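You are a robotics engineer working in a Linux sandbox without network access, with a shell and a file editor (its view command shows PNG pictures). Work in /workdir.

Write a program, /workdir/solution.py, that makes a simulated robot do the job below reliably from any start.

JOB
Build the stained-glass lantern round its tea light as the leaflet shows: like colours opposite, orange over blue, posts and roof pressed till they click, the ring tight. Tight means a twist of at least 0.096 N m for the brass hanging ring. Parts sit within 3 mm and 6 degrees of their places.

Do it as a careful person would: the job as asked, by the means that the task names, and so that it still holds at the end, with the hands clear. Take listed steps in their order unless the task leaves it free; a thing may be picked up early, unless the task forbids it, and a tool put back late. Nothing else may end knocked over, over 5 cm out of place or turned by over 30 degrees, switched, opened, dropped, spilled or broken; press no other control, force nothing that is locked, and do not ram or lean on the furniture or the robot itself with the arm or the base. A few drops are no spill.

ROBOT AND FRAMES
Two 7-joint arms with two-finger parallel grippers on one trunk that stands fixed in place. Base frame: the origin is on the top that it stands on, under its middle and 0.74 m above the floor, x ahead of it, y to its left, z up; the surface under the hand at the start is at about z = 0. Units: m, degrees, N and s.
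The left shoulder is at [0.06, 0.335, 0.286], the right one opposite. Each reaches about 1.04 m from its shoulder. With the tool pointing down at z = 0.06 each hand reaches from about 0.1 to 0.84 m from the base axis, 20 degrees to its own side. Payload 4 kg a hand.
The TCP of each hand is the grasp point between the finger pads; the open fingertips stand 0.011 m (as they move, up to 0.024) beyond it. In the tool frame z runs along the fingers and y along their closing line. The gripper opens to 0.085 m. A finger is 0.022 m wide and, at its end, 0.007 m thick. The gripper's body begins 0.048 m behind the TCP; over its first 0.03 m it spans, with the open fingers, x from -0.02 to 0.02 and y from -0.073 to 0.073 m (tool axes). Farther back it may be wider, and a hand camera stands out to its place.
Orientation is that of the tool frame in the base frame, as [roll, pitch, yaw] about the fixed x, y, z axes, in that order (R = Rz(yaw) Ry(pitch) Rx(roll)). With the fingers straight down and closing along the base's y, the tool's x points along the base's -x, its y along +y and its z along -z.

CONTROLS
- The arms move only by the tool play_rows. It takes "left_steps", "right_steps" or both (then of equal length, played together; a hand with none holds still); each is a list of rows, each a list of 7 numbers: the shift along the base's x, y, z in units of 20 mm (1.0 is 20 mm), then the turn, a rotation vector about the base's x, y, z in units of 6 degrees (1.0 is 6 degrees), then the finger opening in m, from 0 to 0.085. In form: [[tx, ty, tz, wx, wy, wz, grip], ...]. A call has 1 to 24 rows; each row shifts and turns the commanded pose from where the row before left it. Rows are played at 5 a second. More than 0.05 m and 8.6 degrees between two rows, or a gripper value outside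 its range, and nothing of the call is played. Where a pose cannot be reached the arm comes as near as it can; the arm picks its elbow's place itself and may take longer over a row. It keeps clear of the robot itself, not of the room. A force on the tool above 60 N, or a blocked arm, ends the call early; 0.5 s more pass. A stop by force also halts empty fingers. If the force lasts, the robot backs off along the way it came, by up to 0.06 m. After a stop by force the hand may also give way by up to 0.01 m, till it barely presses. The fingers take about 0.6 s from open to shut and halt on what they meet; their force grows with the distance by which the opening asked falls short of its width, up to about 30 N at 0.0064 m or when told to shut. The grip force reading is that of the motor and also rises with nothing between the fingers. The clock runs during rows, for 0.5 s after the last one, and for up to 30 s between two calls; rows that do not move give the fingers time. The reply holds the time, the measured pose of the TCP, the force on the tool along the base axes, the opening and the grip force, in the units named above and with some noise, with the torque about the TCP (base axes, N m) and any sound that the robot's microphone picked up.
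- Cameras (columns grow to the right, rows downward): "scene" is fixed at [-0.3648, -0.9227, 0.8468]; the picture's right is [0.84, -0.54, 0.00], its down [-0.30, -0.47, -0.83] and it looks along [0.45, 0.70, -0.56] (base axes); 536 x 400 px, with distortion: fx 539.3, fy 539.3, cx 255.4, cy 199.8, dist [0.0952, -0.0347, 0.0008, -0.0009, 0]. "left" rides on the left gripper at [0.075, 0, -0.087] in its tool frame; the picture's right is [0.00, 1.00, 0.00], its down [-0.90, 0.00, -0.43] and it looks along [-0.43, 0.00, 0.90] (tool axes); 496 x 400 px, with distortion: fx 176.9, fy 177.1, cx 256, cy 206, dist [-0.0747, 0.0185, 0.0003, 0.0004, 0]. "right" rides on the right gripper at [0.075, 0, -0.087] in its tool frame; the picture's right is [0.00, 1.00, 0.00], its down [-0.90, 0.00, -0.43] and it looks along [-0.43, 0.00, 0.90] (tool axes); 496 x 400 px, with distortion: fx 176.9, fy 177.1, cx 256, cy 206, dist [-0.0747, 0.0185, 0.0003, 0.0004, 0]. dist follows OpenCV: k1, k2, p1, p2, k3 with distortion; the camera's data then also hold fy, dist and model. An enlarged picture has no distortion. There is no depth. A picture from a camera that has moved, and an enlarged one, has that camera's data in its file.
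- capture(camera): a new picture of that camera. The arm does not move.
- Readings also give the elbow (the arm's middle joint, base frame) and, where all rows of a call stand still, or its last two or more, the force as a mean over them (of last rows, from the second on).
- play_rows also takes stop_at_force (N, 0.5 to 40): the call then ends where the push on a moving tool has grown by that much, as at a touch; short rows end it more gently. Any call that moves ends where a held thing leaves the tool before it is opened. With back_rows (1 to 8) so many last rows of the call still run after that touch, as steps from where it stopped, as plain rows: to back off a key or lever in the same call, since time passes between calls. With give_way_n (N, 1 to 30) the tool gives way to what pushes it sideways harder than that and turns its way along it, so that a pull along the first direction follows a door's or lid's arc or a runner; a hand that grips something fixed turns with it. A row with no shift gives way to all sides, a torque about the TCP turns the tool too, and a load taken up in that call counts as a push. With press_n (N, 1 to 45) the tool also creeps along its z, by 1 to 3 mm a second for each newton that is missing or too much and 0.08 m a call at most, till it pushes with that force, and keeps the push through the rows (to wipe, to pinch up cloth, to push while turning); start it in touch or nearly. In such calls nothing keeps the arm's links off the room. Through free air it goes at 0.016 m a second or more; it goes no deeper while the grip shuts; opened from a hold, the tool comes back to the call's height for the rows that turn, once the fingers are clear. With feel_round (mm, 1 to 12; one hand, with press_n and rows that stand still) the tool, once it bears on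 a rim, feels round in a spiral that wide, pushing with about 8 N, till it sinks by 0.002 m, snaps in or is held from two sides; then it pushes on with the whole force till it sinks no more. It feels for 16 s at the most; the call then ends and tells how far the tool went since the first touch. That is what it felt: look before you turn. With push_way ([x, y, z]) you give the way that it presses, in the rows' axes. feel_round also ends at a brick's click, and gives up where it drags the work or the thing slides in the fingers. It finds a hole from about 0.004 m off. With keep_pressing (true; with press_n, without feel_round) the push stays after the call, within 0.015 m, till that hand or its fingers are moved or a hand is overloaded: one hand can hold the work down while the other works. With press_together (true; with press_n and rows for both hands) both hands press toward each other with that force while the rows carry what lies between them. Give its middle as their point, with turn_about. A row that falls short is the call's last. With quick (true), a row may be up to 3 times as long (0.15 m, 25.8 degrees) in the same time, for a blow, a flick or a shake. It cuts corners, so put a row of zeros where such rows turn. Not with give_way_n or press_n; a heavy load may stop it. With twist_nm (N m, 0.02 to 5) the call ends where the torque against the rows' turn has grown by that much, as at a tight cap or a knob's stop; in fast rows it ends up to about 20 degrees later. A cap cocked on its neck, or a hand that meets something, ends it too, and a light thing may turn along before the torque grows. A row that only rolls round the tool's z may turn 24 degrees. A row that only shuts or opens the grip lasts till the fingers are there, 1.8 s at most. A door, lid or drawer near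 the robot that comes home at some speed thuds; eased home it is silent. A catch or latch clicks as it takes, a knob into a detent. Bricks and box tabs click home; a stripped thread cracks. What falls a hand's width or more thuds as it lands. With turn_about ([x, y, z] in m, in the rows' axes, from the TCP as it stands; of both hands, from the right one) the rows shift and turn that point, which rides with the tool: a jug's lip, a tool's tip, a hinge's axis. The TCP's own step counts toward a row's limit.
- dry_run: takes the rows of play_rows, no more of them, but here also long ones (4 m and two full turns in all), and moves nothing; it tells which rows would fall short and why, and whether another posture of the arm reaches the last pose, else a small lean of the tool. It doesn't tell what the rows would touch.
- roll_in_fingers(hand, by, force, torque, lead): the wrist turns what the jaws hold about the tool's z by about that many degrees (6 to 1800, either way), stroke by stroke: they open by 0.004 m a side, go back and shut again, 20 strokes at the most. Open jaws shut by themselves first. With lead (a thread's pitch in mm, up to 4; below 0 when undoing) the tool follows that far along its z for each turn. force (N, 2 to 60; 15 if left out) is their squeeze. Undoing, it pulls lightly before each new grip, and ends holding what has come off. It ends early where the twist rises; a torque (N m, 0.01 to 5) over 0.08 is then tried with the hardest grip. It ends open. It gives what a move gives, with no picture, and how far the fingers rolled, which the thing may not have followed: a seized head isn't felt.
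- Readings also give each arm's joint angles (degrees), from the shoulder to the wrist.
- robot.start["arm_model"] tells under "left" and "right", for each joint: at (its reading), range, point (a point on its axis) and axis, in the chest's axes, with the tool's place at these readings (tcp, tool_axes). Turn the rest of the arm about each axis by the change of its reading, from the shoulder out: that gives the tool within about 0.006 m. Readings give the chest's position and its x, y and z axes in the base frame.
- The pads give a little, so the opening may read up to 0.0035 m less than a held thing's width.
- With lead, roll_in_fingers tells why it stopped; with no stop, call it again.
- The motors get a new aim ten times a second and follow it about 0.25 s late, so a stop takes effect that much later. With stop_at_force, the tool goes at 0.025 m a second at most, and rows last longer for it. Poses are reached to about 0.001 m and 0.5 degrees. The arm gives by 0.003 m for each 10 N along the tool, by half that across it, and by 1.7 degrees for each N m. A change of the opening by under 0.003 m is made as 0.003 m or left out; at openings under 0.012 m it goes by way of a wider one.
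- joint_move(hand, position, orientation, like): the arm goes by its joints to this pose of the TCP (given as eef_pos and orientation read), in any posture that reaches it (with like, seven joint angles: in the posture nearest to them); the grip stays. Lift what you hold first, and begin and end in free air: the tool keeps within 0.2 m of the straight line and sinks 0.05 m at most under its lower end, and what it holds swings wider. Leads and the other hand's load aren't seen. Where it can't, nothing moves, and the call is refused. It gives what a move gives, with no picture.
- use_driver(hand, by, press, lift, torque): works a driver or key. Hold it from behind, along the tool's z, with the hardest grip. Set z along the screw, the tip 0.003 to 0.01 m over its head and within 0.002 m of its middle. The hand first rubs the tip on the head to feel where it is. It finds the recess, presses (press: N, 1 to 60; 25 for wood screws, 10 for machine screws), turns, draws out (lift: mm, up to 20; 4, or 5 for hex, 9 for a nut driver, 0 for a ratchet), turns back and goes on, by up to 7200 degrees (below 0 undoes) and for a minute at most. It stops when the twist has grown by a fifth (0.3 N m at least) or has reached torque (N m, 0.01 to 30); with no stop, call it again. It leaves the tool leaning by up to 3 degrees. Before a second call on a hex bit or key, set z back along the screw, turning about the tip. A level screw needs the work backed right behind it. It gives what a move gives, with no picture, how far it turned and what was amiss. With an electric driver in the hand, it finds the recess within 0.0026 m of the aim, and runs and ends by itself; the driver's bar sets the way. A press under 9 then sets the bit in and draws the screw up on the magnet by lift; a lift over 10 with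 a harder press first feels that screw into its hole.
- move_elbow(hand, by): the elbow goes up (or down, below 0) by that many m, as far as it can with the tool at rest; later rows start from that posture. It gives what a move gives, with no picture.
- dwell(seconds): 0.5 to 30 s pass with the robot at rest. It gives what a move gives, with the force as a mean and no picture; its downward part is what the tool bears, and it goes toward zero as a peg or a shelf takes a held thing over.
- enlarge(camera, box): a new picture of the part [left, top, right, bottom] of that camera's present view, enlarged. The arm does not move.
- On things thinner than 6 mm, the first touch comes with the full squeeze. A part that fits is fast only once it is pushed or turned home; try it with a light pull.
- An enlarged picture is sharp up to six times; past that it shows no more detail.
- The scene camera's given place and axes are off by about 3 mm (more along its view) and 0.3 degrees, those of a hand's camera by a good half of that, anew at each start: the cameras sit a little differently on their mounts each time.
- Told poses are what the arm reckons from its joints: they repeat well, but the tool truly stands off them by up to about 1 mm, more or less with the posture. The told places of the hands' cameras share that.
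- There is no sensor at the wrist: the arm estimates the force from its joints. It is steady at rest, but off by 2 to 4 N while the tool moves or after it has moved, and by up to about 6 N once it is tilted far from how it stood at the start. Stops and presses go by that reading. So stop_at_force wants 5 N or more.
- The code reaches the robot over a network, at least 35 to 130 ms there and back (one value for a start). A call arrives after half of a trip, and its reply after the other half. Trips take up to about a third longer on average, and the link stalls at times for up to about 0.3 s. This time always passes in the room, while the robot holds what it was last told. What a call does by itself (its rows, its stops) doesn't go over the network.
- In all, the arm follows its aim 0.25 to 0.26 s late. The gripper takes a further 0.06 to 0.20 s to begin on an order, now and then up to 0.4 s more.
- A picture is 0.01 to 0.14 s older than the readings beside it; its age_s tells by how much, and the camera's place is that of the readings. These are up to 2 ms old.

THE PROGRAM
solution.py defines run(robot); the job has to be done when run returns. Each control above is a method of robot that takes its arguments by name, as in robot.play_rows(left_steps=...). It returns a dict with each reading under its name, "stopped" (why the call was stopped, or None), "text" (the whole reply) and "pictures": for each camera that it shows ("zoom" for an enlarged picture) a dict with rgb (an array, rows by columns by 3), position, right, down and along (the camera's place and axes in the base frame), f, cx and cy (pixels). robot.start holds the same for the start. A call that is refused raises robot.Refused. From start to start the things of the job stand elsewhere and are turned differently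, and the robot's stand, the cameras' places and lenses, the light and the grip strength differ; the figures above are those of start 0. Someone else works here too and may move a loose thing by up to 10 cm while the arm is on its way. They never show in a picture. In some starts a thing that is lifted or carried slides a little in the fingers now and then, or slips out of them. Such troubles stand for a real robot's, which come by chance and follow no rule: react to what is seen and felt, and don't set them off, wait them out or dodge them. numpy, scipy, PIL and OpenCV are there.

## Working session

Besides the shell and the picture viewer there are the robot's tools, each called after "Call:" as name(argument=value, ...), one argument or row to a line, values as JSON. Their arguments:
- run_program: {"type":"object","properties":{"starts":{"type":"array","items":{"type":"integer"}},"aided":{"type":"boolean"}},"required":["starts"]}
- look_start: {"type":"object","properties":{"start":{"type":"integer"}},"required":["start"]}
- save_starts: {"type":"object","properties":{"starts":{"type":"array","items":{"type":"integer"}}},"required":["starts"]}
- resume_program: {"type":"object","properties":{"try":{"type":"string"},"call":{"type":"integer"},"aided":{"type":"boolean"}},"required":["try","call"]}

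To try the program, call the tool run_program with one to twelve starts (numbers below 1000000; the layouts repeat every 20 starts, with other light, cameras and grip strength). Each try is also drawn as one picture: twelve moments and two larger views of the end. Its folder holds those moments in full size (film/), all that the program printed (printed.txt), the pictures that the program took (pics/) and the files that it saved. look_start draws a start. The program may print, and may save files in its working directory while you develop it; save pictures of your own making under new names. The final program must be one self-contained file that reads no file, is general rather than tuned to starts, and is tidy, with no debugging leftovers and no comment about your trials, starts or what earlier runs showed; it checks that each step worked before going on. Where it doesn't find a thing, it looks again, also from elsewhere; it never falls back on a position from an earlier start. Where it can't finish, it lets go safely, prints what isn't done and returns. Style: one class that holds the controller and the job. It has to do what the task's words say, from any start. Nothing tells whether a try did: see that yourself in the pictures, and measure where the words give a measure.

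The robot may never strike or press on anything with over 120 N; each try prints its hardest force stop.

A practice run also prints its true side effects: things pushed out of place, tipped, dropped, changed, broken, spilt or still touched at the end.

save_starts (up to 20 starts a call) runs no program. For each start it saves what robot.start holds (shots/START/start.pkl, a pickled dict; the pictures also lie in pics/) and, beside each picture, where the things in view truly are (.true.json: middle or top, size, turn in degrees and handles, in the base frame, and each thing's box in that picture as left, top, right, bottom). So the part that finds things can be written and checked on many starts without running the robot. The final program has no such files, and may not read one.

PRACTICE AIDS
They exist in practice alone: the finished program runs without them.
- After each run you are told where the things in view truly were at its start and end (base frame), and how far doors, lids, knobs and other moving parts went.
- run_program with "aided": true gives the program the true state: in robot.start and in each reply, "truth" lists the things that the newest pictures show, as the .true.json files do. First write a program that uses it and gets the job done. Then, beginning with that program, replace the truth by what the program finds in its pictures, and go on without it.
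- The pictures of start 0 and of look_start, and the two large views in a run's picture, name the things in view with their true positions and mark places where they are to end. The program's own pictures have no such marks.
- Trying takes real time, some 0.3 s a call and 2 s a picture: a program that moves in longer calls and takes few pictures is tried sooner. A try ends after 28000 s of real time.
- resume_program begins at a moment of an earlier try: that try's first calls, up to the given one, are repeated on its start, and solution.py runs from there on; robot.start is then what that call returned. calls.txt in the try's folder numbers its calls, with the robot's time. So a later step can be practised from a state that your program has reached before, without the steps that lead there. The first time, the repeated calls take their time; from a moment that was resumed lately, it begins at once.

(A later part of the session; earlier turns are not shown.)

```bash
cd /workdir; sed -n 820,1250p src/main.py
```

```text
        edges, load = self.part.edges, self.load()
        view = self.close_up(edges, load, 12)
        seen, clarity = fit(view, edges, load, {ACROSS: 1.5})
        slid, slid_clarity = fit(view, edges, raised(load, -11), {ACROSS: 1.5, HEIGHT: 15})
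        if abs(load[0][2] - slid[0][2]) > 1.2 and slid_clarity > clarity + 0.04:
            seen, clarity = slid, slid_clarity
            if self.part is BAR:
                seen, clarity = settle(view, edges, slid, {ALONG: 2, ACROSS: 1.5, HEIGHT: 4, TILT: 8})
        if clarity > CLEAR:
            self.hold = compose(inverse(seen), self.tool())
        return clarity > max(CLEAR, 0.6 * self.clarity)

    def sight(self, x, y, yaw, rise):
        """With the camera straight over the part's place, measures the lantern there; False if it isn't seen."""
        part = self.part
        mark, spans = POST_TOPS, {ALONG: 4, ACROSS: 4, YAW: 1.5}
        if part is TEA_LIGHT:
            mark = BASE_EDGES
        elif part is POST:
            mark, spans = SOCKET + (x, y, 0), {ALONG: 4, ACROSS: 4}
        elif part is ROOF:
            mark = NEAR_POST_TOPS
        elif part is RING:
            mark, spans = ROOF_EDGES + (0, 0, ROOF_SEAT), {ALONG: 4, ACROSS: 4}
        middle = compose(self.lantern, upright(x, y, 0))[0] if part is POST else self.lantern[0]
        hover = compose(compose(self.lantern, upright(x, y, part.entry + HOVER + rise, yaw)), self.hold)
        self.travel(at_height(self.camera_at(middle, hover[1]), hover[0][2]))
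        seen = not self.lost() and self.measure(mark, self.lantern, spans)
        self.lantern = seen or self.lantern
        return bool(seen)

    def in_place(self, part, goal):
        """Whether a picture shows the part at its goal; looks again from higher up if not."""
        for rise in (0, 30, 60):
            if rise:
                self.move(raised(self.aim[self.hand], 30))
            seen = self.measure(part.edges, goal, {ACROSS: 5} if part.period == 180 else {ALONG: 5, ACROSS: 5})
            if seen and distance(seen, goal) < 3:
                return True
        return False

    # ------------------------------------------------------------ handling

    def close_on(self, part, pose):
        """Comes down on the part under the hand and shuts the fingers; False if something is in the way."""
        self.move(compose(pose, grip_on(part, headroom(part))))
        if not self.move(compose(pose, grip_on(part, 3)), step=5, stop_at_force=10):
            return False
        self.move(compose(pose, grip_on(part)))
        self.set_grip(0)
        return self.gap() > 1.5

    def take_up(self, part, pose):
        """Notes how the gripped part sits and draws it out of its rack; False if it didn't come along."""
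        offset, axes = compose(inverse(pose), self.tool())
        self.part = part
        self.hold = offset * [1, 0, 1], pointing_down(0, np.degrees(np.arcsin(-axes[0, 2])))
        if not self.lost():
            self.check_hold()
        lift = max(27, (part.entry - part.seat + 5) * (distance(pose, self.lantern) < 70))
        return self.move(raised(self.aim[self.hand], lift), step=5) and not self.lost()

    def pick(self, part, pose):
        if self.close_on(part, pose) and self.take_up(part, pose):
            return True
        self.let_go(part)
        return False

    def let_go(self, part):
        self.part = None
        self.set_grip(part.opening)
        self.move(raised(self.aim[self.hand], headroom(part) - 3), step=8)

    def lay_down(self):
        """Lowers whatever is in the hand onto a clear spot and lets go; a pane on its edge is tipped over."""
        self.part = None
        on_edge = self.gap() < 3.6
        spot = self.clear_spot(), pointing_down(0 if on_edge else 90 * SIDES[self.hand], 0)
        self.travel(at_height(spot, self.ceiling + 100))
        self.move(raised(spot, 125))
        self.move(raised(spot, finger_reach(self.gap())), step=4, trim=0, stop_at_force=7)
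        self.set_grip(min(self.gap() + 14, 85))
        aside = np.array([0, 35 * on_edge * np.sign(spot[0][1] - self.lantern[0][1]), 12])
        self.move((self.aim[self.hand][0] + aside, spot[1]), at_height(spot, self.ceiling), step=10)

    def has_room(self, grasp):
        """Whether the hand's body stays off the bench and the lantern on its way to this grasp."""
        tools = [backed((grasp.middle, grasp.axes), by) for by in (8, 50, 100)]
        hull = (joined(*(place + HAND_HULL @ axes.T for place, axes in tools)) - self.lantern[0]) @ self.lantern[1]
        return (hull[:, 2] > np.where(abs(hull[:, :2]).max(1) < 56, POST_TOP + 8, 5)).all()

    def grab(self, grasp):
        """Feels its way down round a fallen part and lifts it; None if it was blocked, False if it missed."""
        self.use(grasp.hand)
        opening = self.grip[self.hand] = min(grasp.width + 13, 85)
        deepest = backed((grasp.middle, grasp.axes), finger_reach(opening) - 7)
        above = backed(deepest, max(30, (grasp.middle[2] - self.ceiling) / grasp.axes[2, 2]))
        if not self.fly(above):
            self.park()
            return None
        if self.move(backed(deepest, 18), step=5, trim=0, stop_at_force=8):
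            self.move(deepest, step=2, trim=0, stop_at_force=8)
        held = None
        if np.linalg.norm(self.aim[self.hand][0] - deepest[0]) < 12 + 11 * abs(grasp.axes[2, 0]):
            self.set_grip(0)
            held = (abs(self.gap() - grasp.width) < max(2, min(grasp.width / 2, 5))
                    and self.move(backed(self.aim[self.hand], 25), step=4, trim=0, stop_at_force=14))
            if not held:
                self.set_grip(opening)
        self.move(above, at_height(above, self.ceiling + 80), step=20)
        return held and self.gap() > 1.5

    def hand_over(self, part):
        """Holds the part by its ends up to the other hand, which takes it as it would from its rack."""
        giver, side = self.hand, SIDES[self.hand]
        taker, = set(SIDES) - {giver}
        offered = HANDOVER, spin('x', 45 * side)
        sideways = side_height(part) * UP, pointing_down(90 * side, 90)
        self.travel(compose(offered, backed(sideways, finger_reach(self.gap()) - 4)))
        if self.gap() < 1.5:
            return False
        self.hand = taker
        pose = self.inspect(part, offered)
        taken = pose and self.close_on(part, pose)
        if not taken:
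            self.set_grip(part.opening)
            self.move(compose(pose or offered, grip_on(part, headroom(part) + 10)))
            self.use(giver)
            self.lay_down()
            return False
        self.hand = giver
        self.set_grip(min(self.gap() + 14, 85))
        self.move(backed(self.aim[giver], 70), step=15)
        self.use(taker)
        if self.take_up(part, pose):
            return True
        self.lay_down()
        return False

    def retrieve(self, part, failed):
        """Takes up a part that has fallen over; True if that leaves it upright in a hand.

        One that can't be taken by its ends where it lies is only moved to a clear spot."""
        pose = self.find_fallen(part)
        if not pose:
            return False
        if part in RACKED and abs(pose[1][2, 0]) < 0.09 and (part is BAR or abs(pose[1][2, 2]) > 0.99):
            foot = self.board + part.rest * (pose[0][2] - part.top / 2 > self.board + 5)
            standing = self.inspect(part, upright(*pose[0][:2], foot, heading(pose)))
            if standing and self.pick(part, standing):
                return True
        tries = 4
        for grasp in sorted(grasps(part, pose), key=lambda grasp: grasp.cost):
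            if not self.has_room(grasp) or any(alike(grasp, other) for other in failed):
                continue
            held = self.grab(grasp)
            if held and grasp.proper:
                return self.hand_over(part)
            if held:
                self.lay_down()
                break
            failed.append(grasp)
            tries -= 1
            if held is not None or not tries:
                break
        return False

    def fetch(self, part):
        """Gets such a part upright into a hand; looks again from elsewhere as long as that fails."""
        failed = []
        for viewpoint in [None] + 2 * VIEWPOINTS:
            if viewpoint:
                self.survey(*viewpoint)
            pose = self.find(part)
            if pose and self.pick(part, pose):
                return
            if part.body and viewpoint and self.retrieve(part, failed):
                return
        raise RuntimeError(f'no {part.name} could be found and picked up')

    def carry(self, *poses, **options):
        """Takes the held part through the poses."""
        return self.move(*(compose(pose, self.hold) for pose in poses), **options)

    def line_up(self, entry):
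        """Comes down to just over the entry in small steps, making up what the foot misses sideways."""
        self.carry(raised(entry, 7), step=10)
        bias = np.zeros(3)
        for count, rise in enumerate((4.5, 2.8, 1.5, 2.5, 1.5, 2.5, 1.5)):
            miss = (self.load()[0] - entry[0]) * [1, 1, 0]
            if count in (3, 5) and np.linalg.norm(miss) < 0.3:
                break
            bias -= 0.6 * miss * (count > 0)
            self.carry(raised((entry[0] + bias, entry[1]), rise), trim=0)

    def sink(self, z, **options):
        """Lowers the held part's foot straight down towards this height; gives how far it stays above it."""
        foot = compose(self.aim[self.hand], inverse(self.hold))[0][2]
        self.move(raised(self.aim[self.hand], z - foot), trim=0, **options)
        return self.load()[0][2] - z

    def insert(self, goal):
        """Feeds the held part into its place and down to its seat; False if it won't go."""
        part = self.part
        depth = part.entry - part.seat
        entry = raised(goal, depth)
        self.carry(raised(entry, HOVER))
        if not self.check_slide():
            return False
        for nudge in NUDGES:
            self.line_up(compose(entry, upright(*nudge, 0)))
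            if self.sink(entry[0][2] - 3, step=1) < 1.5 or part is RING:
                break
        else:
            return False
        start = self.aim[self.hand]
        for nudge in NUDGES:
            if any(nudge):
                self.move(at_height((start[0] + goal[1] @ (*nudge, 0), start[1]), self.tool()[0][2] + 2), trim=0)
            if self.sink(goal[0][2] - 2, step=4, stop_at_force=8) < np.clip(depth / 3, 3.5, 10) or part is RING:
                return True
        return False

    def secure(self, goal):
        """Makes the seated part fast in the way that it takes; False if it didn't catch."""
        if self.part is RING:
            return self.start_thread(goal)
        if self.part not in (POST, ROOF):
            self.ease_off()
            return True
        clicks = self.clicks
        self.press(32 if self.part is POST else 40)
        self.catches += self.clicks > clicks
        return self.clicks > clicks

    def reseat_posts(self, near):
        """Presses posts that have popped out of their catches home again."""
        tops = [compose(self.lantern, upright(x, y, POST_TOP)) for x, y in CORNERS[:self.catches]]
        for top in sorted(tops, key=lambda top: distance(top, near)):
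            if self.clicks < self.catches:
                self.prod(top, 26)

    def start_thread(self, goal):
        """Gives the ring half a turn under a light push; True if a light pull then finds it fast."""
        foot = at_height(goal, self.load()[0][2] - 1.2)
        self.carry(foot, screwed(foot, 90), screwed(foot, 180), trim=0)
        height = self.tool()[0][2]
        self.move(at_height(self.aim[self.hand], height + 2.5), trim=0)
        fast = self.tool()[0][2] - height < 1.0
        self.ease_off()
        return fast

    def loop_lead(self, guess, span):
        """By how much the ring's loop is turned anticlockwise from the hand."""
        load = self.load()
        seen = self.measure(LOOP_EDGES, turned(load, guess), {ALONG: 3, ACROSS: 2.5, YAW: span})
        return wrap(heading(seen) - heading(load), 180) if seen else None

    def tighten(self, goal):
        """Screws the ring down till the pads, at their hardest grip, slip round on its nut.

        That takes over twice the twist asked for. The loop must not be jammed against the pads,
        so they grip some way back, and a picture after each step shows whether it has followed."""
        foot = screwed(goal, 180)
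        self.part, self.hold = None, grip_on(RING)
        yaw, lead, stalls = -180, 0, 0
        for _ in range(70):
            if lead is None or lead > 12 - RING_LEAD or yaw - RING_STEP < -200:
                self.set_grip(RING.opening)
                lead = self.loop_lead(0, 60) if lead is None else lead
                if lead is None:
                    raise RuntimeError('the ring was not to be seen on its stud')
                back = wrap(yaw + lead + RING_LEAD + 65, 180) - 65 - yaw
                self.carry(foot, turned(foot, back / 2), turned(foot, back), turn=22)
                self.set_grip(0)
                foot, yaw, lead = turned(foot, back), yaw + back, -RING_LEAD
            self.carry(foot, screwed(foot, RING_STEP), turn=16, trim=0)
            foot, yaw = screwed(foot, RING_STEP), yaw - RING_STEP
            before, lead = lead, self.loop_lead(lead + RING_STEP / 2, 35)
            stalls = stalls + 1 if lead is not None and lead - before > RING_STEP * 2 / 3 else 0
            if stalls == 2:
                return
        raise RuntimeError('the ring did not get tight')

    def place(self, x, y, across):
        """Takes the held part to its place and makes it fast there; gives that place, or None if it failed."""
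        part = self.part
        yaw = 90 * SIDES[self.hand] * across + 90 * (part is RING)
        for rise in (0, 15, 30):
            seen = self.sight(x, y, yaw, rise)
            goal = compose(self.lantern, upright(x, y, part.seat, yaw))
            if seen:
                if self.insert(goal) and self.secure(goal) and not self.lost():
                    return goal
                self.sink(goal[0][2] + part.entry - part.seat + HOVER, step=5)
            if self.lost():
                break
            self.check_slide()
            self.check_hold()
        if self.gap() > 1.5:
            self.lay_down()
            return None
        if distance(self.tool(), goal) < 40:
            self.spots.setdefault(part.name, []).insert(0, goal)
        self.let_go(part)
        return None

    def mount_part(self, part, x, y, across):
        for _ in range(4):
            self.fetch(part)
            goal = self.place(x, y, across)
            if goal:
                break
        else:
            raise RuntimeError(f'the {part.name} would not go into its place')
        if part is RING:
            self.tighten(goal)
        self.let_go(part)
        self.ceiling = max(self.ceiling, goal[0][2] + part.top + 25)
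        if part is not RING and not self.in_place(part, goal):
            raise RuntimeError(f'the {part.name} is not to be seen in its place')
        if part not in (ROOF, RING):
            self.reseat_posts(goal)
        if self.clicks < self.catches:
            raise RuntimeError('a catch has come open')

    def build(self):
        for viewpoint in VIEWPOINTS:
            self.survey(*viewpoint)
            base = self.find(BASE)
            if base:
                break
        else:
            raise RuntimeError('the base was not to be seen')
        for _ in self.both_hands():
            base = self.feel_base(base)
        self.lantern = upright(*base[0], wrap(heading(base), 90))
        self.board = base[0][2] - BASE_HEIGHT
        self.ceiling = base[0][2] + POST_TOP + 25
        self.spots = {part.name: self.likely_spots(part) for part in RACKED}
        for step in STEPS:
            self.mount_part(*step)
            self.done += 1

    def withdraw(self):
        if self.part:
            self.lay_down()
        elif self.grip.get(self.hand) == 0:
            self.let_go(RING)
        self.use(None)

    def run(self):
        for stage in (self.build, self.withdraw):
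            try:
                stage()
            except (RuntimeError, self.robot.Refused) as trouble:
                print(f'Stopped: {trouble}.')
        missing = ', '.join(step[0].name for step in STEPS[self.done:])
        print(f'Not done: {missing}.' if missing else 'The lantern is built.')


def run(robot):
    LanternBuilder(robot).run()
```

```bash
cd /workdir; cat dev/debug.py; cat dev/mk.sh; cat dev/t.py; cat dev/sl.py; cat dev/dig.sh; cat dev/e13.py; ls runs | tail -30
```

```text
# ======== development layer
import pickle as _pickle, traceback as _tb
np.set_printoptions(precision=2, suppress=True, linewidth=200)
_fit = fit
_LAST = {}
def fit(view, edges, pose, spans):
    found, q = _fit(view, edges, pose, spans)
    if view is _LAST.get('view'):
        self = _LAST['dev']
        self.rec.update(edges=edges, guess=pose, spans=spans, found=found, q=q)
        self.rec.setdefault('fits', []).append((edges, pose, spans, found, q))
        _pickle.dump(self.rec, open(self.name + '.pkl', 'wb'))
        _log(f'  M {self.name} q={q:.2f} at {found[0]} yaw {heading(found):.1f} change {_rel(pose, found)}')
    return found, q
_match = match
def match(views, body, seeds, chance):
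    P, q = _match(views, body, seeds, chance)
    self = _LAST['dev']; ims = []
    for v in views:
        im = np.ascontiguousarray(v['rgb'][:, :, ::-1])
        for a, b in project(v, P[0] + body[0] @ P[1].T):
            cv2.line(im, tuple((a * 16).astype(int)), tuple(((a + b) * 8).astype(int)), (255, 255, 0), 1, cv2.LINE_AA, 4)
        ims.append(im[:390, :480])
    cv2.imwrite(f'match{self.n:03d}.png', np.hstack(ims))
    T = min(self.reading.get('truth') or [{'centre': [0, 0, 0]}], key=lambda t: np.linalg.norm(1000 * np.array(t['centre']) - P[0]))
    _log(f'  R match{self.n:03d} q {q:.2f} at {P[0]} tilt {np.degrees(np.arccos(P[1][2, 2])):.0f} yaw {heading(P):.0f} | truth {T.get("name")} {T["centre"]} yaw {T.get("yaw")} tilt {T.get("tilt")}')
    return P, q
def _rel(a, b):
    d = compose(inverse(a), b); return np.r_[d[0], np.degrees(Rotation.from_matrix(d[1]).as_rotvec())]
_LOG = open('log.txt', 'w')
def _log(*a): print(*a, file=_LOG, flush=True)
class Dev(LanternBuilder):
    n = 0; calls = 0; where = ()
    def call(self, control, **a):
        r = super().call(control, **a); self.calls += 1
        h = self.hand; L = self.reading
        if control == 'enlarge': self.raw = r['pictures']['zoom']
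        else:
            rows = a.get(h + '_steps', [])
            foot = ''
            if self.part: foot = f'foot {self.load()[0]} rot {np.degrees(Rotation.from_matrix(self.load()[1]).as_rotvec())}'
            _log(f'    #{self.calls} t{L["t"]} {"/".join(self.where[1:])} {h[0]} n{len(rows)} tcp {self.tool()[0]} {foot} F{L[h + "_wrist_force"]} Tz {L[h + "_torque"][2]} op {1000 * L[h + "_opening"]:.1f} J {np.round(L[h + "_joint angles"]).astype(int)} Ez {1000 * L[h + "_elbow"][2]:.0f}')
        if r.get('heard') or (r.get('stopped') and 'as much as was asked' not in r['stopped']):
            _log(f'  !! #{self.calls} t{L["t"]} step {self.done} {"/".join(self.where)} heard={r.get("heard")} clicks={self.clicks} stopped={r.get("stopped")}')
        return r
    def picture(self, box):
        v = super().picture(box); self.n += 1
        self.name = f'p{self.n:03d}_{self.done:02d}_{self.where[-1] if self.where else ""}'
        cv2.imwrite(self.name + '.png', self.raw['rgb'][:, :, ::-1])
        self.rec = {'pic': {k: x for k, x in self.raw.items() if k != 'rgb'}, 'camera': v['camera'], 'tool': self.tool(), 'hand': self.hand,
                    'hold': self.hold if self.part else None, 'part': STEPS[min(self.done, 18)][0].name, 'truth': self.reading.get('truth'), 'lantern': self.lantern}
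        self.rec['wood'] = self.wood[self.hand]; v['rgb'] = self.raw['rgb']
        _pickle.dump(self.rec, open(self.name + '.pkl', 'wb'))
        return v
    def close_up(self, *a):
        v = super().close_up(*a); _LAST['view'] = v; _LAST['dev'] = self
        return v
def _wrap(name):
    f = getattr(LanternBuilder, name)
    def g(self, *a, **k):
        self.where += (name,)
        if name == 'mount_part':
            _log(f'== step {self.done} {a[0].name} {a[1:]} call {self.calls} t {self.reading["t"]}')
            _pickle.dump({k: v for k, v in vars(self).items() if k in ('aim', 'grip', 'mount', 'hand', 'lantern', 'board', 'ceiling', 'clicks', 'catches', 'done', 'calls', 'n', 'wood')}, open(f'state{self.done:02d}.pkl', 'wb'))
        try:
            h0 = self.hold
            r = f(self, *a, **k)
            if name == 'check_slide' and abs(h0[0][2] - self.hold[0][2]) > 0.5: _log(f'  !! #{self.calls} step {self.done} slide {self.hold[0][2] - h0[0][2]:.1f}')
            if r is False or (r is None and name == 'inspect'): _log(f'  !! #{self.calls} step {self.done} {name} -> {r}')
            if name in ('prod', 'loop_lead'): _log(f'  R {name} {r}')
            if name == 'clear_spot': _log(f'  R clear_spot {r}')
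            if name == 'grab': _log(f'  R grab -> {r}: cost {a[0].cost:.1f} {a[0].hand} at {a[0].middle} z {a[0].axes[:, 2]} y {a[0].axes[:, 1]} x {a[0].axes[:, 0]} w {a[0].width:.0f} proper {a[0].proper}')
            if name in ('hand_over', 'retrieve', 'fetch', 'lay_down'): _log(f'  R {name} -> {r} #{self.calls} t {self.reading["t"]}')
            if name == 'sink': _log(f'  S sink left {r:.1f}')
            return r
        finally:
            self.where = self.where[:-1]
    setattr(Dev, name, g)
for _n in [n for n in vars(LanternBuilder) if callable(getattr(LanternBuilder, n)) and n not in
           ('__init__', 'call', 'tool', 'load', 'lost', 'wound_up', 'fly', 'close_up', 'shift_camera', 'both_hands', 'rows_to', 'move', 'picture', 'measure', 'camera_at', 'carry', 'run', 'build', 'likely_spots', 'gap', 'lantern_hull', 'blobs', 'use_nearer', 'has_room')]:
    _wrap(_n)
def run(robot):
    d = Dev(robot)
    try:
        d.run()
    except Exception:
        print(_tb.format_exc())
    print('t', d.reading['t'], 'calls', d.calls, 'pictures', d.n, 'clicks', d.clicks)
#!/bin/bash
cd /workdir; if [ "$1" = final ]; then cp src/main.py solution.py; else cat src/main.py dev/debug.py $@ > solution.py; fi; python3 -m pyflakes solution.py 2>/dev/null | grep -v redefinition; python3 -c "import ast;ast.parse(open('/workdir/solution.py').read())"
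import sys, pickle, glob; sys.path.insert(0,'/workdir/src')
from main import *
np.set_printoptions(precision=2,suppress=True,linewidth=220)
def V(path):
    d=pickle.load(open(path+'.pkl','rb')); p=d['pic']
    cam=d.get('camera') or (1000*np.array(p['position']),np.array([p[k] for k in ('right','down','along')]).T)
    if 'rgb' not in p: p['rgb']=cv2.imread(path+'.png')[:,:,::-1].copy()
    v=develop(p,cam); v['tint']=v['tint']-d.get('wood',0); v['rgb']=p['rgb']; v.update({k:x for k,x in d.items() if k not in('pic','camera')}); return v
def tool(v,h): return 1000*np.array(v['read'][h+'_eef_pos']), spin('xyz',v['read'][h+'_orientation'])
def draw(v, items, s=3, pad=14, size=None, txt=''):
    E=[project(v,p[0]+e@p[1].T) for e,p in items]
    A=np.concatenate(E).reshape(-1,2); lo=np.clip(A.min(0)-pad,0,[480,380]).astype(int); hi=np.clip(A.max(0)+pad,lo+10,[495,393]).astype(int)
    im=v['rgb'][lo[1]:hi[1],lo[0]:hi[0],::-1]
    if size: s=min(size[0]/im.shape[1],size[1]/im.shape[0])
    im=cv2.resize((255*(im/255.)**0.75).astype(np.uint8),None,fx=s,fy=s,interpolation=cv2.INTER_CUBIC)
    for k,e in enumerate(E):
        for a,b in (e-lo+0.5)*s-0.5:
            m=(a+b)/2; a=m+(a-m)*.5; b=m+(b-m)*.5
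            cv2.line(im,tuple((a*16).astype(int)),tuple((b*16).astype(int)),[(255,255,0),(255,0,255),(0,255,255)][k%3],1,cv2.LINE_AA,4)
    if size:
        o=np.zeros((size[1],size[0],3),np.uint8); o[:im.shape[0],:im.shape[1]]=im[:size[1],:size[0]]; im=o
    cv2.putText(im,txt,(2,12),0,0.4,(0,0,0),3); cv2.putText(im,txt,(2,12),0,0.4,(255,255,255),1)
    return im
def tile(ims,cols,out='/tmp/a.png'):
    H=max(i.shape[0] for i in ims);W=max(i.shape[1] for i in ims); R=-(-len(ims)//cols)
    s=np.zeros((H*R,W*cols,3),np.uint8)
    for k,i in enumerate(ims): s[k//cols*H:k//cols*H+i.shape[0],k%cols*W:k%cols*W+i.shape[1]]=i
    cv2.imwrite(out,s)
def rel(a,b):
    d=compose(inverse(a),b); return np.r_[d[0],np.degrees(Rotation.from_matrix(d[1]).as_rotvec())]
def misses(view, edges, pose, width=2.0):
    steps=np.arange(-4.5,4.6,0.25)
    middles, normals, half = drawn(view, edges, pose)
    grid = middles[:, None] + steps[:, None] * normals[:, None]
    profile = sum(cv2.remap(view['planes'], (grid + t * half[:, None]).astype(np.float32), None, cv2.INTER_CUBIC, borderMode=cv2.BORDER_REPLICATE) for t in (-0.7, 0, 0.7))
    slope = np.linalg.norm(profile[:, 2:] - profile[:, :-2], axis=2)
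    peak=(slope*np.exp(-(steps[1:-1]/width)**2/4)).argmax(1); m=steps[1:-1][peak]
    return m, normals, support(view,middles+m[:,None]*normals,normals)
import sys; sys.path.insert(0,'/workdir/dev')
from t import *
P={p.name:p for p in (TEA_LIGHT,POST,BLUE,GREEN,BAR,RED,ORANGE,ROOF,RING)}
for run in sys.argv[1:]:
    print('##',run)
    for g in sorted(glob.glob(run+'/p*check_*.pkl')):
        d=pickle.load(open(g,'rb')); part=P[d['part']]
        if 'fits' not in d or not d['truth']: continue
        L=compose(d['tool'],inverse(d['hold'])); c=L[0]+L[1][:,2]*part.top/2
        T=min(d['truth'],key=lambda t:np.linalg.norm(1000*np.array(t['centre'])-c))
        e=(1000*np.array(T['centre'])-c)@L[1]
        if np.linalg.norm(e)>45: 
            if part is RING: print(g[-22:-4],'ring',[round(float(f[4]),2) for f in d['fits']],[ (f[3][0]-L[0])@L[1] for f in d['fits']])
            continue
        fits=[(round(float(f[4]),2),((f[3][0]-L[0])@L[1]).round(1)) for f in d['fits']]
        if abs(e[0])>1.6 or abs(e[2])>1.6 or min(T['tilt'],180-T['tilt'])>=1 or any(abs(f[1][2])>1.2 and f[0]>fits[0][0]+.04 for f in fits):
            print(g[-22:-4],part.name,'true off',e.round(1),'tilt',T['tilt'],'fits',' '.join(f'{q} {o}' for q,o in fits))
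#!/bin/bash
for d in "$@"; do echo; echo "######## $d"; grep -E '^==|!!|  S |R prod' $d/log.txt | grep -v "heard=.*snap.* stopped=None" | cut -c1-220 | awk '/^==/{printf "\n%s %s%s t%s:",$3,$4,$5,$NF; next} /  S /{printf " %s",$NF; next} {printf "\n   %s",$0}'; echo; cat $d/printed.txt; done


_masked = masked
TW = []
def masked(view, colour, hidden):
    m = _masked(view, colour, hidden)
    for pts in TW: cv2.fillConvexPoly(m, cv2.convexHull(project(view, pts).astype(np.int32)), 0)
    return m
NAMES = {'glazing bar': 'grey glazing bar', 'post': 'grooved lantern post', 'blue pane': 'tall blue pane', 'green pane': 'tall green pane', 'red pane': 'short red pane', 'orange pane': 'short orange pane'}
def prepare(d):
    d.survey(*VIEWPOINTS[0]); base = d.find(BASE)
    for _ in d.both_hands(): base = d.feel_base(base)
    d.lantern = upright(*base[0], wrap(heading(base), 90)); d.board = base[0][2] - BASE_HEIGHT; d.ceiling = base[0][2] + POST_TOP + 25
    d.spots = {part.name: d.likely_spots(part) for part in RACKED}
def drop(d, part, origin, rng):
    level = d.ceiling + d.hold[0][2]
    d.use_nearer(origin) if False else None
    start = at_height(compose(upright(*origin[0]), d.hold), level)
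    if abs(start[0][1]) > 150 and start[0][1] * SIDES[d.hand] < 0: start = np.array([start[0][0], -150 * SIDES[d.hand], start[0][2]]), start[1]
    d.travel(start)
    goal = at_height(compose(compose(d.lantern, upright(0, 0, 129, 90 * SIDES[d.hand] * rng.integers(2) * (part is not POST))), d.hold), level)
    goal = goal[0] + GOALSHIFT.get(part.name, 0), goal[1]
    rows = d.rows_to(goal, 40, 8)
    k = int(rng.integers(1, max(2, int(len(rows) * 0.6))))
    rows = rows
    rows = [list(r) for r in rows[:k + 3]]
    for r in rows[k:]: r[6] = (part.held + 6) / 1000
    d.part = None; d.grip[d.hand] = part.held + 6
    r = d.call('play_rows', **{d.hand + '_steps': rows}); d.aim[d.hand] = d.tool()
    _log('== drop', part.name, 'row', k, 'heard', r.get('heard'), 't', d.reading['t'])
def run(robot):
    d = Dev(robot)
    seed = int(abs(robot.start['left_eef_pos'][0]) * 1e5) % 1000
    rng = np.random.default_rng(seed + SALT)
    try:
        prepare(d)
        print('seed', seed)
        for part in PLAN.get(seed, [BLUE]):
            TW.clear(); d.spots = {}
            if part is not PLAN.get(seed, [BLUE])[0]: d.survey(*VIEWPOINTS[0])
            twins = d.likely_spots(part); pose = d.find(part)
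            for twin in [t for t in twins if distance(t, pose) > 20]:
                half = np.abs(part.body[0]).max((0, 1)) + 2
                TW.append(twin[0] + (np.array(list(product((-1, 1), repeat=3))) * half + (0, 0, half[2] - 2)) @ twin[1].T)
            assert d.pick(part, pose)
            d.spots[part.name] = []
            for i in range(REPEAT):
                drop(d, part, pose, rng)
                d.spots[part.name] = []
                t0 = d.reading['t']
                d.fetch(part)
                d.travel(at_height(compose(upright(330, 60 * SIDES[d.hand], 0), d.hold), d.ceiling + d.hold[0][2]))
                ok = d.check_slide()
                T = min(d.reading['truth'], key=lambda t: np.linalg.norm(1000 * np.array(t['centre']) - d.load()[0] - part.top / 2 * UP))
                print(part.name, 'fetched in', round(d.reading['t'] - t0), 'slide ok', ok, 'load', d.load()[0], round(heading(d.load()), 1), 'truth', T['centre'], T['yaw'], T['tilt'], T['foot_top_z'])
            d.lay_down()
    except Exception:
        print(_tb.format_exc()[-600:])
    print('t', d.reading['t'], 'calls', d.calls, 'pictures', d.n, 'clicks', d.clicks)
013_start3
013_start4
013_start5
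014_start3
015_start0
016_start0
017_start2
017_start4
017_start6
017_start7
018_start3
018_start4
018_start5
018_start6
019_start0
019_start1
019_start3
019_start4
020_start0
020_start1
020_start3
020_start4
021_start10
021_start11
021_start12
021_start13
021_start2
021_start7
021_start8
021_start9
```

```bash
cd /workdir; dev/dig.sh runs/021_start10 runs/021_start8 runs/021_start11 runs/021_start7 | cut -c1-200
```

```text
######## runs/021_start10

     R prod 28.799999999999997
     R prod 29.199999999999996
0 tealight t54.8: 0.0 2.3
1 post(42, t87.4: -0.7 2.1
2 post(42, t130.3: 0.2 2.1
3 post(-42, t169.8: 0.2 2.2
4 post(-42, t206.2:
     !! #166 step 4 slide 3.0 -0.3 2.0
5 bluepane t246.8: -0.3 2.4
6 bluepane t286.8: 0.1 2.2
7 greenpane t327.1: 0.2 2.2
8 greenpane t366.5: 0.2 2.6
9 glazingbar t405.1: -0.0 1.9
10 glazingbar t439.5: -0.3 2.8
11 glazingbar t473.1: 0.2 2.0
12 glazingbar t510.1: -0.2 1.5
13 orangepane t543.7: 0.4 1.6
14 orangepane t583.8:
     !! #442 step 14 slide -2.6 -0.1 3.6
15 redpane t620.8: 0.3 1.8
16 redpane t653.4: 0.0 1.6
17 roof(0, t687.7: -0.4 2.0
18 ring(0, t724.5:
     !! #557 step 18 insert -> False -0.3
     !! #564 step 18 insert -> False 0.4
     !! #571 step 18 insert -> False 0.5
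     !! #577 t773.7 step 18 withdraw/let_go/set_grip heard=thud clicks=5 stopped=None
Stopped: it found no way there; nothing moved.
Not done: ring.
t 777.7 calls 579 pictures 133 clicks 5

######## runs/021_start8

     R prod 28.400000000000006
     R prod 29.0
0 tealight t53.8: 1.0 2.2
1 post(42, t84.7: -0.4 2.5
2 post(42, t127.6: 0.5 2.5
3 post(-42, t166.6: 0.4 2.2
4 post(-42, t203.0: 0.0 2.0
5 bluepane t238.2: -0.0 1.5
6 bluepane t277.5: 0.3 2.0
7 greenpane t317.8: 0.3 2.0
8 greenpane t356.9: 0.4 2.2
9 glazingbar t393.2: 2.1 2.5 -0.1
     !! #331 t440.8 step 9 mount_part/place/insert/sink heard=pop clicks=3 stopped=None 2.0
10 glazingbar t445.8: 0.0 1.9
11 glazingbar t480.6: 2.7 0.6 2.1
12 glazingbar t525.8: 0.5 1.8
13 orangepane t561.0: -0.0 1.4
14 orangepane t600.5:
     !! #471 step 14 slide -2.3 -0.6 3.9
15 redpane t637.3: 0.2 1.4
16 redpane t669.2: -0.1 1.7
17 roof(0, t703.3: 0.5
     !! #559 t729.8 step 17 mount_part/place/insert/sink heard=pop clicks=3 stopped=None 2.2
Stopped: a catch has come open.
Not done: roof, ring.
t 741.9 calls 570 pictures 120 clicks 4

######## runs/021_start11

     R prod 28.799999999999997
     R prod 28.6
0 tealight t49.8: 0.7 1.8
1 post(42, t78.5:
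     !! #71 step 1 slide 1.6 -0.3 2.5
2 post(42, t119.7:
     !! #101 step 2 slide 1.5 -0.4 2.2
3 post(-42, t153.3: 0.2 2.3
4 post(-42, t191.8:
     !! #161 step 4 slide 1.5 -0.5 2.0
5 bluepane t228.7:
     !! #192 step 5 slide 3.8
     !! #197 t256.5 step 5 mount_part/place/insert/sink heard=pop clicks=3 stopped=None 0.3 2.2
6 bluepane t266.4:
     !! #217 step 6 slide 3.7 4.9 4.9 5.1 5.0
     !! #252 t318.1 step 6 mount_part/place/insert/line_up heard=pop clicks=3 stopped=None 4.9
     !! #256 step 6 insert -> False -0.0
     !! #258 step 6 slide 1.4 3.9
     !! #277 t339.1 step 6 mount_part/place/insert/line_up heard=pop clicks=3 stopped=None 3.3 3.7 3.4
     !! #301 t360.5 step 6 mount_part/place/insert/line_up heard=pop clicks=3 stopped=None 3.4
     !! #306 step 6 insert -> False 0.2 3.5 3.5 3.5 3.3 3.4
     !! #354 step 6 insert -> False -0.1
     !! #379 t454.6 step 6 mount_part/fetch/retrieve/grab/set_grip heard=None clicks=3 stopped=stopped in row 1 (left hand): the force on the tool passed its limit at 60 N (the readings are from after
     !! #381 step 6 retrieve -> False
     !! #409 step 6 retrieve -> False
     !! #450 t591.8 step 6 mount_part/place/insert/line_up heard=pop clicks=2 stopped=None 0.5 9.2
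     R prod 132.79999999999998
     R prod 132.9
7 greenpane t636.0: -0.1 2.2
8 greenpane t673.1: 0.2 2.1
9 glazingbar t709.5: 0.3 2.8
10 glazingbar t744.0: -0.1 1.9
11 glazingbar t780.2: -0.3 1.8
12 glazingbar t815.6: 0.2 1.9
13 orangepane t848.0: -0.1 1.7
14 orangepane t884.4: -0.3
     !! #690 t916.0 step 14 mount_part/place/insert/sink heard=pop clicks=3 stopped=stopped in row 11 (right hand): the force on the tool changed by as much as was asked; the commanded pose now lies o
     R prod 132.9
     R prod 132.70000000000002
15 redpane t942.6: -0.0 1.9
16 redpane t973.5:
     !! #755 step 16 slide -1.5 0.3 3.1
17 roof(0, t1003.6: -0.2 2.0
18 ring(0, t1039.0: 1.2 1.8
The lantern is built.
t 1252.3 calls 967 pictures 199 clicks 5

######## runs/021_start7

     R prod 28.6
     R prod 29.0
0 tealight t53.1: 0.0 2.0
1 post(42, t87.4: -0.7 2.1
2 post(42, t129.0: -0.4 2.3
3 post(-42, t165.7: -0.2 2.5
4 post(-42, t206.4: 0.0 2.4
5 bluepane t241.9: 0.8 1.7
6 bluepane t280.7: 0.5 1.9
7 greenpane t319.0: -0.3 1.7
8 greenpane t354.2: 0.3 2.2
9 glazingbar t388.5: -0.0 1.6
10 glazingbar t424.6: 0.4 1.9
11 glazingbar t461.7:
     !! #355 step 11 slide 1.4 0.1 2.0
12 glazingbar t495.0: -0.2 2.1
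13 orangepane t531.6:
     !! #408 step 13 slide 5.8 0.7 41.2
     !! #420 t569.4 step 13 mount_part/place/insert/sink heard=pop, pop clicks=2 stopped=stopped in row 11 (right hand): the force on the tool changed by as much as was asked; the commanded pose now l
     R prod 132.9
     R prod 133.1
14 orangepane t595.1: 0.4 2.1
15 redpane t626.4: 0.1
     !! #487 t655.1 step 15 mount_part/place/insert/sink heard=pop clicks=3 stopped=stopped in row 11 (right hand): the force on the tool changed by as much as was asked; the commanded pose now lies o
     R prod 133.1
16 redpane t667.9: 0.2 2.1
17 roof(0, t698.6: 0.1 2.2
18 ring(0, t732.6:
     !! #570 step 18 insert -> False -0.1
     !! #577 step 18 insert -> False 0.0
     !! #584 step 18 insert -> False -0.1 1.2 1.8
The lantern is built.
t 1011.3 calls 766 pictures 186 clicks 5
```

View /workdir/start0/pics/000_scene.png

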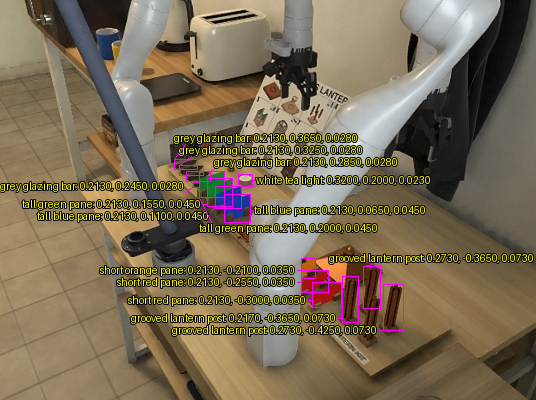

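```bash
cd /workdir; python3 dev/sl.py runs/021_start* 2>&1 | cut -c1-220
```

```text
## runs/021_start10
p067_09_check_hold glazing bar true off [-0.1  0.2 -0.2] tilt 1 fits 0.63 [0.5 0.  0. ]
069_09_check_slide glazing bar true off [ 0.8  0.6 -0.6] tilt 1 fits 0.63 [-0. -0.  0.] 0.47 [-0.  -0.   2.8]
075_10_check_slide glazing bar true off [ 0.9  0.2 -0.7] tilt 1 fits 0.58 [-0.   0.1 -0. ] 0.62 [-0.1  0.1 -0.7]
p079_11_check_hold glazing bar true off [-0.3 -0.4 -0.2] tilt 1 fits 0.63 [-0.4 -0.1  0. ]
081_11_check_slide glazing bar true off [-0.5  0.7 -0.1] tilt 1 fits 0.61 [ 0. -0.  0.] 0.58 [ 0.  -0.   2.3]
p085_12_check_hold glazing bar true off [-0.4  0.1  0.8] tilt 1 fits 0.61 [-0.1 -0.  -0. ]
087_12_check_slide glazing bar true off [0.1 0.1 0. ] tilt 1 fits 0.57 [-0. -0.  0.] 0.63 [-0.1  0.   0.5]
099_14_check_slide orange pane true off [0.7 0.5 0.6] tilt 0 fits 0.64 [0. 0. 0.] 0.72 [0.  0.  2.6]
p121_18_check_hold ring [0.54] [array([-0.53, -0.01, -0.  ])]
123_18_check_slide ring [0.23, 0.22] [array([ 0.  ,  0.02, -0.  ]), array([-0.04, -0.01, -0.12])]
124_18_check_slide ring [0.22, 0.19] [array([ 0.  ,  0.02, -0.  ]), array([-0.02,  0.93,  0.28])]
p125_18_check_hold ring [0.2] [array([-0.13,  0.  ,  0.  ])]
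127_18_check_slide ring [0.23, 0.19] [array([ 0.  , -0.01, -0.  ]), array([-0.04,  0.95,  0.38])]
128_18_check_slide ring [0.2, 0.18] [array([-0.  ,  0.02, -0.  ]), array([ -0.02,   0.01, -10.94])]
p129_18_check_hold ring [0.19] [array([-0.13, -0.  , -0.  ])]
131_18_check_slide ring [0.23, 0.17] [array([-0.  ,  0.02,  0.  ]), array([0.02, 0.83, 0.06])]
132_18_check_slide ring [0.22, 0.19] [array([0., 0., 0.]), array([  0.04,  -0.  , -11.07])]
p133_18_check_hold ring [0.2] [array([-0.13,  0.  ,  0.  ])]
## runs/021_start11
021_01_check_slide post true off [-0.  -0.4 -1.4] tilt 0 fits 0.35 [ 0.  -0.2 -0. ] 0.64 [-0.  -0.2 -1.6]
027_02_check_slide post true off [ 0.  -0.3 -0.8] tilt 1 fits 0.36 [-0.  0.  0.] 0.59 [-0.1  0.  -1.5]
045_05_check_slide blue pane true off [ 0.5 -0.2 -2.9] tilt 1 fits 0.49 [0.  0.1 0. ] 0.65 [-0.   0.1 -3.8]
051_06_check_slide blue pane true off [ 0.2 -0.  -3.9] tilt 2 fits 0.55 [ 0.  0. -0.] 0.61 [-0.   0.1 -3.7]
052_06_check_slide blue pane true off [-0.3 -0.7 -4.6] tilt 4 fits 0.46 [-0.  0. -0.] 0.6 [ 0.  -0.  -1.4]
p053_06_check_hold blue pane true off [-0.3 -0.6 -3.1] tilt 4 fits 0.59 [ 0.1  0.  -0. ]
055_06_check_slide blue pane true off [-0.3 -0.6 -4. ] tilt 4 fits 0.56 [0. 0. 0.] 0.59 [ 0.  -0.  -0.6]
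056_06_check_slide blue pane true off [-0.1 -0.3 -2.8] tilt 4 fits 0.56 [ 0.  0. -0.] 0.58 [ 0.  -0.  -0.7]
p057_06_check_hold blue pane true off [-0.1 -0.3 -2.8] tilt 4 fits 0.57 [-0.7 -0.  -0. ]
059_06_check_slide blue pane true off [ 1.  -0.3 -3.7] tilt 4 fits 0.57 [ 0.  0. -0.] 0.58 [ 0.  -0.  -0.5]
060_06_check_slide blue pane true off [ 0.5 -0.2 -3.5] tilt 4 fits 0.59 [ 0. -0.  0.] 0.59 [-0.  -0.  -0.4]
p061_06_check_hold blue pane true off [ 0.5 -0.2 -3.5] tilt 4 fits 0.59 [-0.4 -0.  -0. ]
p079_06_check_hold blue pane true off [ 1.7  0.1 -1.7] tilt 45 fits 0.57 [-0.5 -0.  -0. ]
081_06_check_slide blue pane true off [ 2.  -0.3 -6.3] tilt 2 fits 0.48 [-0. -0. -0.] 0.47 [-0.  -0.1 -4.5]
099_09_check_slide glazing bar true off [ 0.6  0.3 -1.1] tilt 1 fits 0.48 [-0. -0.  0.] 0.58 [-0.   0.  -1.1]
p109_11_check_hold glazing bar true off [0.2 0.1 0.4] tilt 1 fits 0.61 [ 0.1 -0.  -0. ]
111_11_check_slide glazing bar true off [0.4 0.6 0.9] tilt 1 fits 0.57 [ 0.  -0.1 -0. ] 0.52 [ 0.  -0.1  1.5]
117_12_check_slide glazing bar true off [0.3 0.8 0.2] tilt 1 fits 0.55 [ 0.  -0.1  0. ] 0.56 [ 0.  -0.1  0.3]
129_14_check_slide orange pane true off [ 0.2 -0.4 -2.3] tilt 2 fits 0.5 [-0.  0.  0.] 0.57 [ 0.   0.  -0.8]
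141_16_check_slide red pane true off [1.  0.2 0.7] tilt 0 fits 0.62 [-0.  -0.1 -0. ] 0.72 [-0.  -0.1  1.5]
p151_18_check_hold ring [0.51] [array([ 0.27, -0.12, -0.  ])]
153_18_check_slide ring [0.49, 0.52] [array([ 0.,  0., -0.]), array([-0.04,  0.03, -0.43])]
## runs/021_start12
p085_12_check_hold glazing bar true off [-0.2 -0.3 -0.1] tilt 1 fits 0.64 [-0.2 -0.1 -0. ]
087_12_check_slide glazing bar true off [0.3 0.4 0. ] tilt 1 fits 0.62 [ 0. -0.  0.] 0.55 [-0.  -0.   1.8]
099_14_check_slide orange pane true off [ 0.8 -0.2 -0.4] tilt 0 fits 0.67 [-0.  -0.1 -0. ] 0.75 [ 0.  -0.1  1.9]
p125_18_check_hold ring [0.5] [array([-0.04, -0.26,  0.  ])]
127_18_check_slide ring [0.49, 0.46] [array([ 0.  , -0.01,  0.  ]), array([0.  , 0.01, 0.62])]
## runs/021_start13
p071_09_check_hold glazing bar true off [-0.2 -0.1  0.3] tilt 1 fits 0.57 [-0.1 -0.1  0. ]
073_09_check_slide glazing bar true off [0.1 0.6 0.6] tilt 1 fits 0.54 [0.  0.1 0. ] 0.54 [-0.   0.1  0.4]
079_10_check_slide glazing bar true off [ 1.   0.2 -0. ] tilt 0 fits 0.52 [-0. -0. -0.] 0.57 [0.  0.  2.9]
p083_11_check_hold glazing bar true off [-0.2 -0.3  0.3] tilt 1 fits 0.65 [-0.3 -0.2 -0. ]
085_11_check_slide glazing bar true off [-0.8  0.1  0.4] tilt 1 fits 0.62 [ 0. -0. -0.] 0.63 [-0.  -0.   0.1]
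p089_12_check_hold glazing bar true off [-0.  -0.   0.3] tilt 1 fits 0.6 [-0.1 -0.1  0. ]
091_12_check_slide glazing bar true off [-0.9 -0.1 -0.2] tilt 1 fits 0.61 [ 0. -0. -0.] 0.63 [-0.1 -0.   0.3]
p125_18_check_hold ring [0.55] [array([-0.22, -0.01, -0.  ])]
127_18_check_slide ring [0.48, 0.48] [array([ 0.  , -0.01, -0.  ]), array([-0.04, -0.01,  0.08])]
## runs/021_start2
021_01_check_slide post true off [-0.7  0.4 -1.8] tilt 0 fits 0.34 [-0.  0.  0.] 0.61 [ 0.   0.1 -1.7]
027_02_check_slide post true off [ 0.   0.4 -1.9] tilt 0 fits 0.31 [-0. -0.  0.] 0.63 [ 0.  -0.1 -2.5]
p031_03_check_hold post true off [0.1 0.1 0.1] tilt 1 fits 0.64 [ 0.4  0.  -0. ]
033_03_check_slide post true off [-0.3 -0.2  0.3] tilt 1 fits 0.66 [-0. -0. -0.] 0.66 [ 0. -0.  0.]
p067_09_check_hold glazing bar true off [0.4 0.5 0.1] tilt 1 fits 0.58 [ 0.3 -0.1  0. ]
069_09_check_slide glazing bar true off [1.1 0.  0.8] tilt 1 fits 0.61 [0.  0.1 0. ] 0.63 [-0.1  0.1  0.6]
p085_12_check_hold glazing bar true off [ 0.3 -0.3  0.1] tilt 1 fits 0.62 [-0.1 -0.1  0. ]
087_12_check_slide glazing bar true off [0.2 0.5 0.4] tilt 1 fits 0.58 [ 0.  -0.1  0. ] 0.59 [-0.  -0.1  0.2]
093_13_check_slide orange pane true off [ 0.2  0.1 -4.2] tilt 3 fits 0.39 [-0.  -0.1  0. ] 0.56 [-0.  -0.1 -4.2]
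099_14_check_slide orange pane true off [0.6 0.2 0.9] tilt 0 fits 0.61 [ 0.  0. -0.] 0.7 [ -0.   -0.1 -27.1]
105_15_check_slide red pane true off [-0.  -0.1  0.3] tilt 0 fits 0.62 [ 0.  -0.1 -0. ] 0.7 [-0.  -0.1  1.3]
p121_18_check_hold ring [0.55] [array([-0.23, -0.1 ,  0.  ])]
123_18_check_slide ring [0.52, 0.51] [array([ 0.  ,  0.03, -0.  ]), array([-0.  , -0.  ,  0.07])]
## runs/021_start7
p073_10_check_hold glazing bar true off [ 0.5  0.4 -0. ] tilt 1 fits 0.62 [ 0.4  0.  -0. ]
075_10_check_slide glazing bar true off [ 0.4 -0.3  0.5] tilt 1 fits 0.49 [-0.   0.1  0. ] 0.49 [-0.   0.   2.4]
p079_11_check_hold glazing bar true off [ 0.4  0.5 -0. ] tilt 1 fits 0.62 [-0.1  0.1  0. ]
081_11_check_slide glazing bar true off [ 0.3  0.3 -1.8] tilt 2 fits 0.35 [ 0. -0.  0.] 0.54 [-0.   0.1 -2.3]
093_13_check_slide orange pane true off [ 1.6 -0.  -5.3] tilt 3 fits 0.36 [-0.  -0.1  0. ] 0.53 [ 0.  -0.1 -5.8]
p121_18_check_hold ring [0.59] [array([-0.1 , -0.02, -0.  ])]
123_18_check_slide ring [0.28, 0.28] [array([ 0.  , -0.15, -0.  ]), array([-0.  , -0.15, -0.17])]
124_18_check_slide ring [0.27, 0.26] [array([-0.  , -0.08, -0.  ]), array([ 0.02, -0.06, -0.1 ])]
p125_18_check_hold ring [0.25] [array([-0.07, -0.02,  0.  ])]
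127_18_check_slide ring [0.29, 0.3] [array([ 0.  , -0.15,  0.  ]), array([-0.  , -0.15, -0.16])]
128_18_check_slide ring [0.29, 0.29] [array([ 0. , -0.1,  0. ]), array([ 0.02, -0.15, -0.19])]
p129_18_check_hold ring [0.26] [array([-0.06, -0.02,  0.  ])]
131_18_check_slide ring [0.22, 0.23] [array([0.  , 0.04, 0.  ]), array([ 0.02, -0.04, -0.15])]
132_18_check_slide ring [0.22, 0.21] [array([0.  , 0.41, 0.  ]), array([ 0.02, -0.05, -0.16])]
p133_18_check_hold ring [0.21] [array([-0.13, -0.06,  0.  ])]
p138_18_check_hold ring [0.51] [array([ 0.07,  0.01, -0.  ])]
140_18_check_slide ring [0.47, 0.54] [array([-0.  ,  0.02, -0.  ]), array([-0.02,  0.03, -0.52])]
## runs/021_start8
p067_09_check_hold glazing bar true off [ 0.4 -0.1  0. ] tilt 1 fits 0.6 [-0. -0. -0.]
069_09_check_slide glazing bar true off [0.6 0.  0.3] tilt 1 fits 0.59 [ 0. -0. -0.] 0.63 [-0.  -0.   0.4]
p075_10_check_hold glazing bar true off [ 0.2 -0.1  0. ] tilt 1 fits 0.62 [ 0.  -0.1  0. ]
p081_11_check_hold glazing bar true off [0.3 0.2 0. ] tilt 1 fits 0.62 [-0. -0. -0.]
083_11_check_slide glazing bar true off [-1.  -0.2 -0.3] tilt 1 fits 0.61 [-0.   0.1 -0. ] 0.54 [-0.1  0.1  3. ]
p087_12_check_hold glazing bar true off [ 0.1 -0.5  0. ] tilt 1 fits 0.67 [ 0.1 -0.1 -0. ]
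089_12_check_slide glazing bar true off [ 0.8 -0.3  0.6] tilt 1 fits 0.62 [-0.  -0.1  0. ] 0.54 [-0.  -0.1  2.3]
101_14_check_slide orange pane true off [0.3 0.1 0.2] tilt 0 fits 0.64 [0. 0. 0.] 0.72 [0.  0.  2.3]
## runs/021_start9
027_02_check_slide post true off [  0.7   0.1 -11.7] tilt 0 fits 0.15 [ 0.  0. -0.] 0.57 [ -0.1   0.  -13.1]
051_06_check_slide blue pane true off [  0.   -0.1 -11.9] tilt 0 fits 0.22 [0.  0.6 0. ] 0.67 [  0.   -0.  -13.1]
p067_09_check_hold glazing bar true off [0.5 0.2 0.3] tilt 1 fits 0.63 [ 0.1 -0.1  0. ]
069_09_check_slide glazing bar true off [0.3 0.6 0.8] tilt 1 fits 0.59 [-0.   0.1  0. ] 0.61 [-0.   0.1  1.5]
p073_10_check_hold glazing bar true off [0.6 0.2 0.3] tilt 1 fits 0.62 [ 0.1 -0.1  0. ]
075_10_check_slide glazing bar true off [-0.3 -0.6  0.5] tilt 1 fits 0.62 [0.  0.1 0. ] 0.61 [0.  0.1 0.1]
p085_12_check_hold glazing bar true off [ 0.4 -0.1  0.3] tilt 1 fits 0.65 [ 0.2 -0.1  0. ]
087_12_check_slide glazing bar true off [ 1.2 -0.7 -0.8] tilt 2 fits 0.47 [ 0.  -0.1 -0. ] 0.66 [-0.  -0.1 -2.8]
099_14_check_slide orange pane true off [ 1.3  0.1 -5.1] tilt 3 fits 0.5 [ 0.   0.1 -0. ] 0.53 [ 0.  -0.  -3.1]
p103_15_check_hold red pane true off [2.1 0.  0.3] tilt 0 fits 0.65 [ 0.7 -0.2  0. ]
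111_16_check_slide red pane true off [ 0.5  0.3 -9.9] tilt 0 fits 0.48 [-0.  0. -0.] 0.75 [ -0.1   0.  -10.9]
p121_18_check_hold ring [0.56] [array([ 0.1 ,  0.03, -0.  ])]
123_18_check_slide ring [0.54, 0.51] [array([-0.,  0., -0.]), array([-0.04, -0.01, -0.08])]
```

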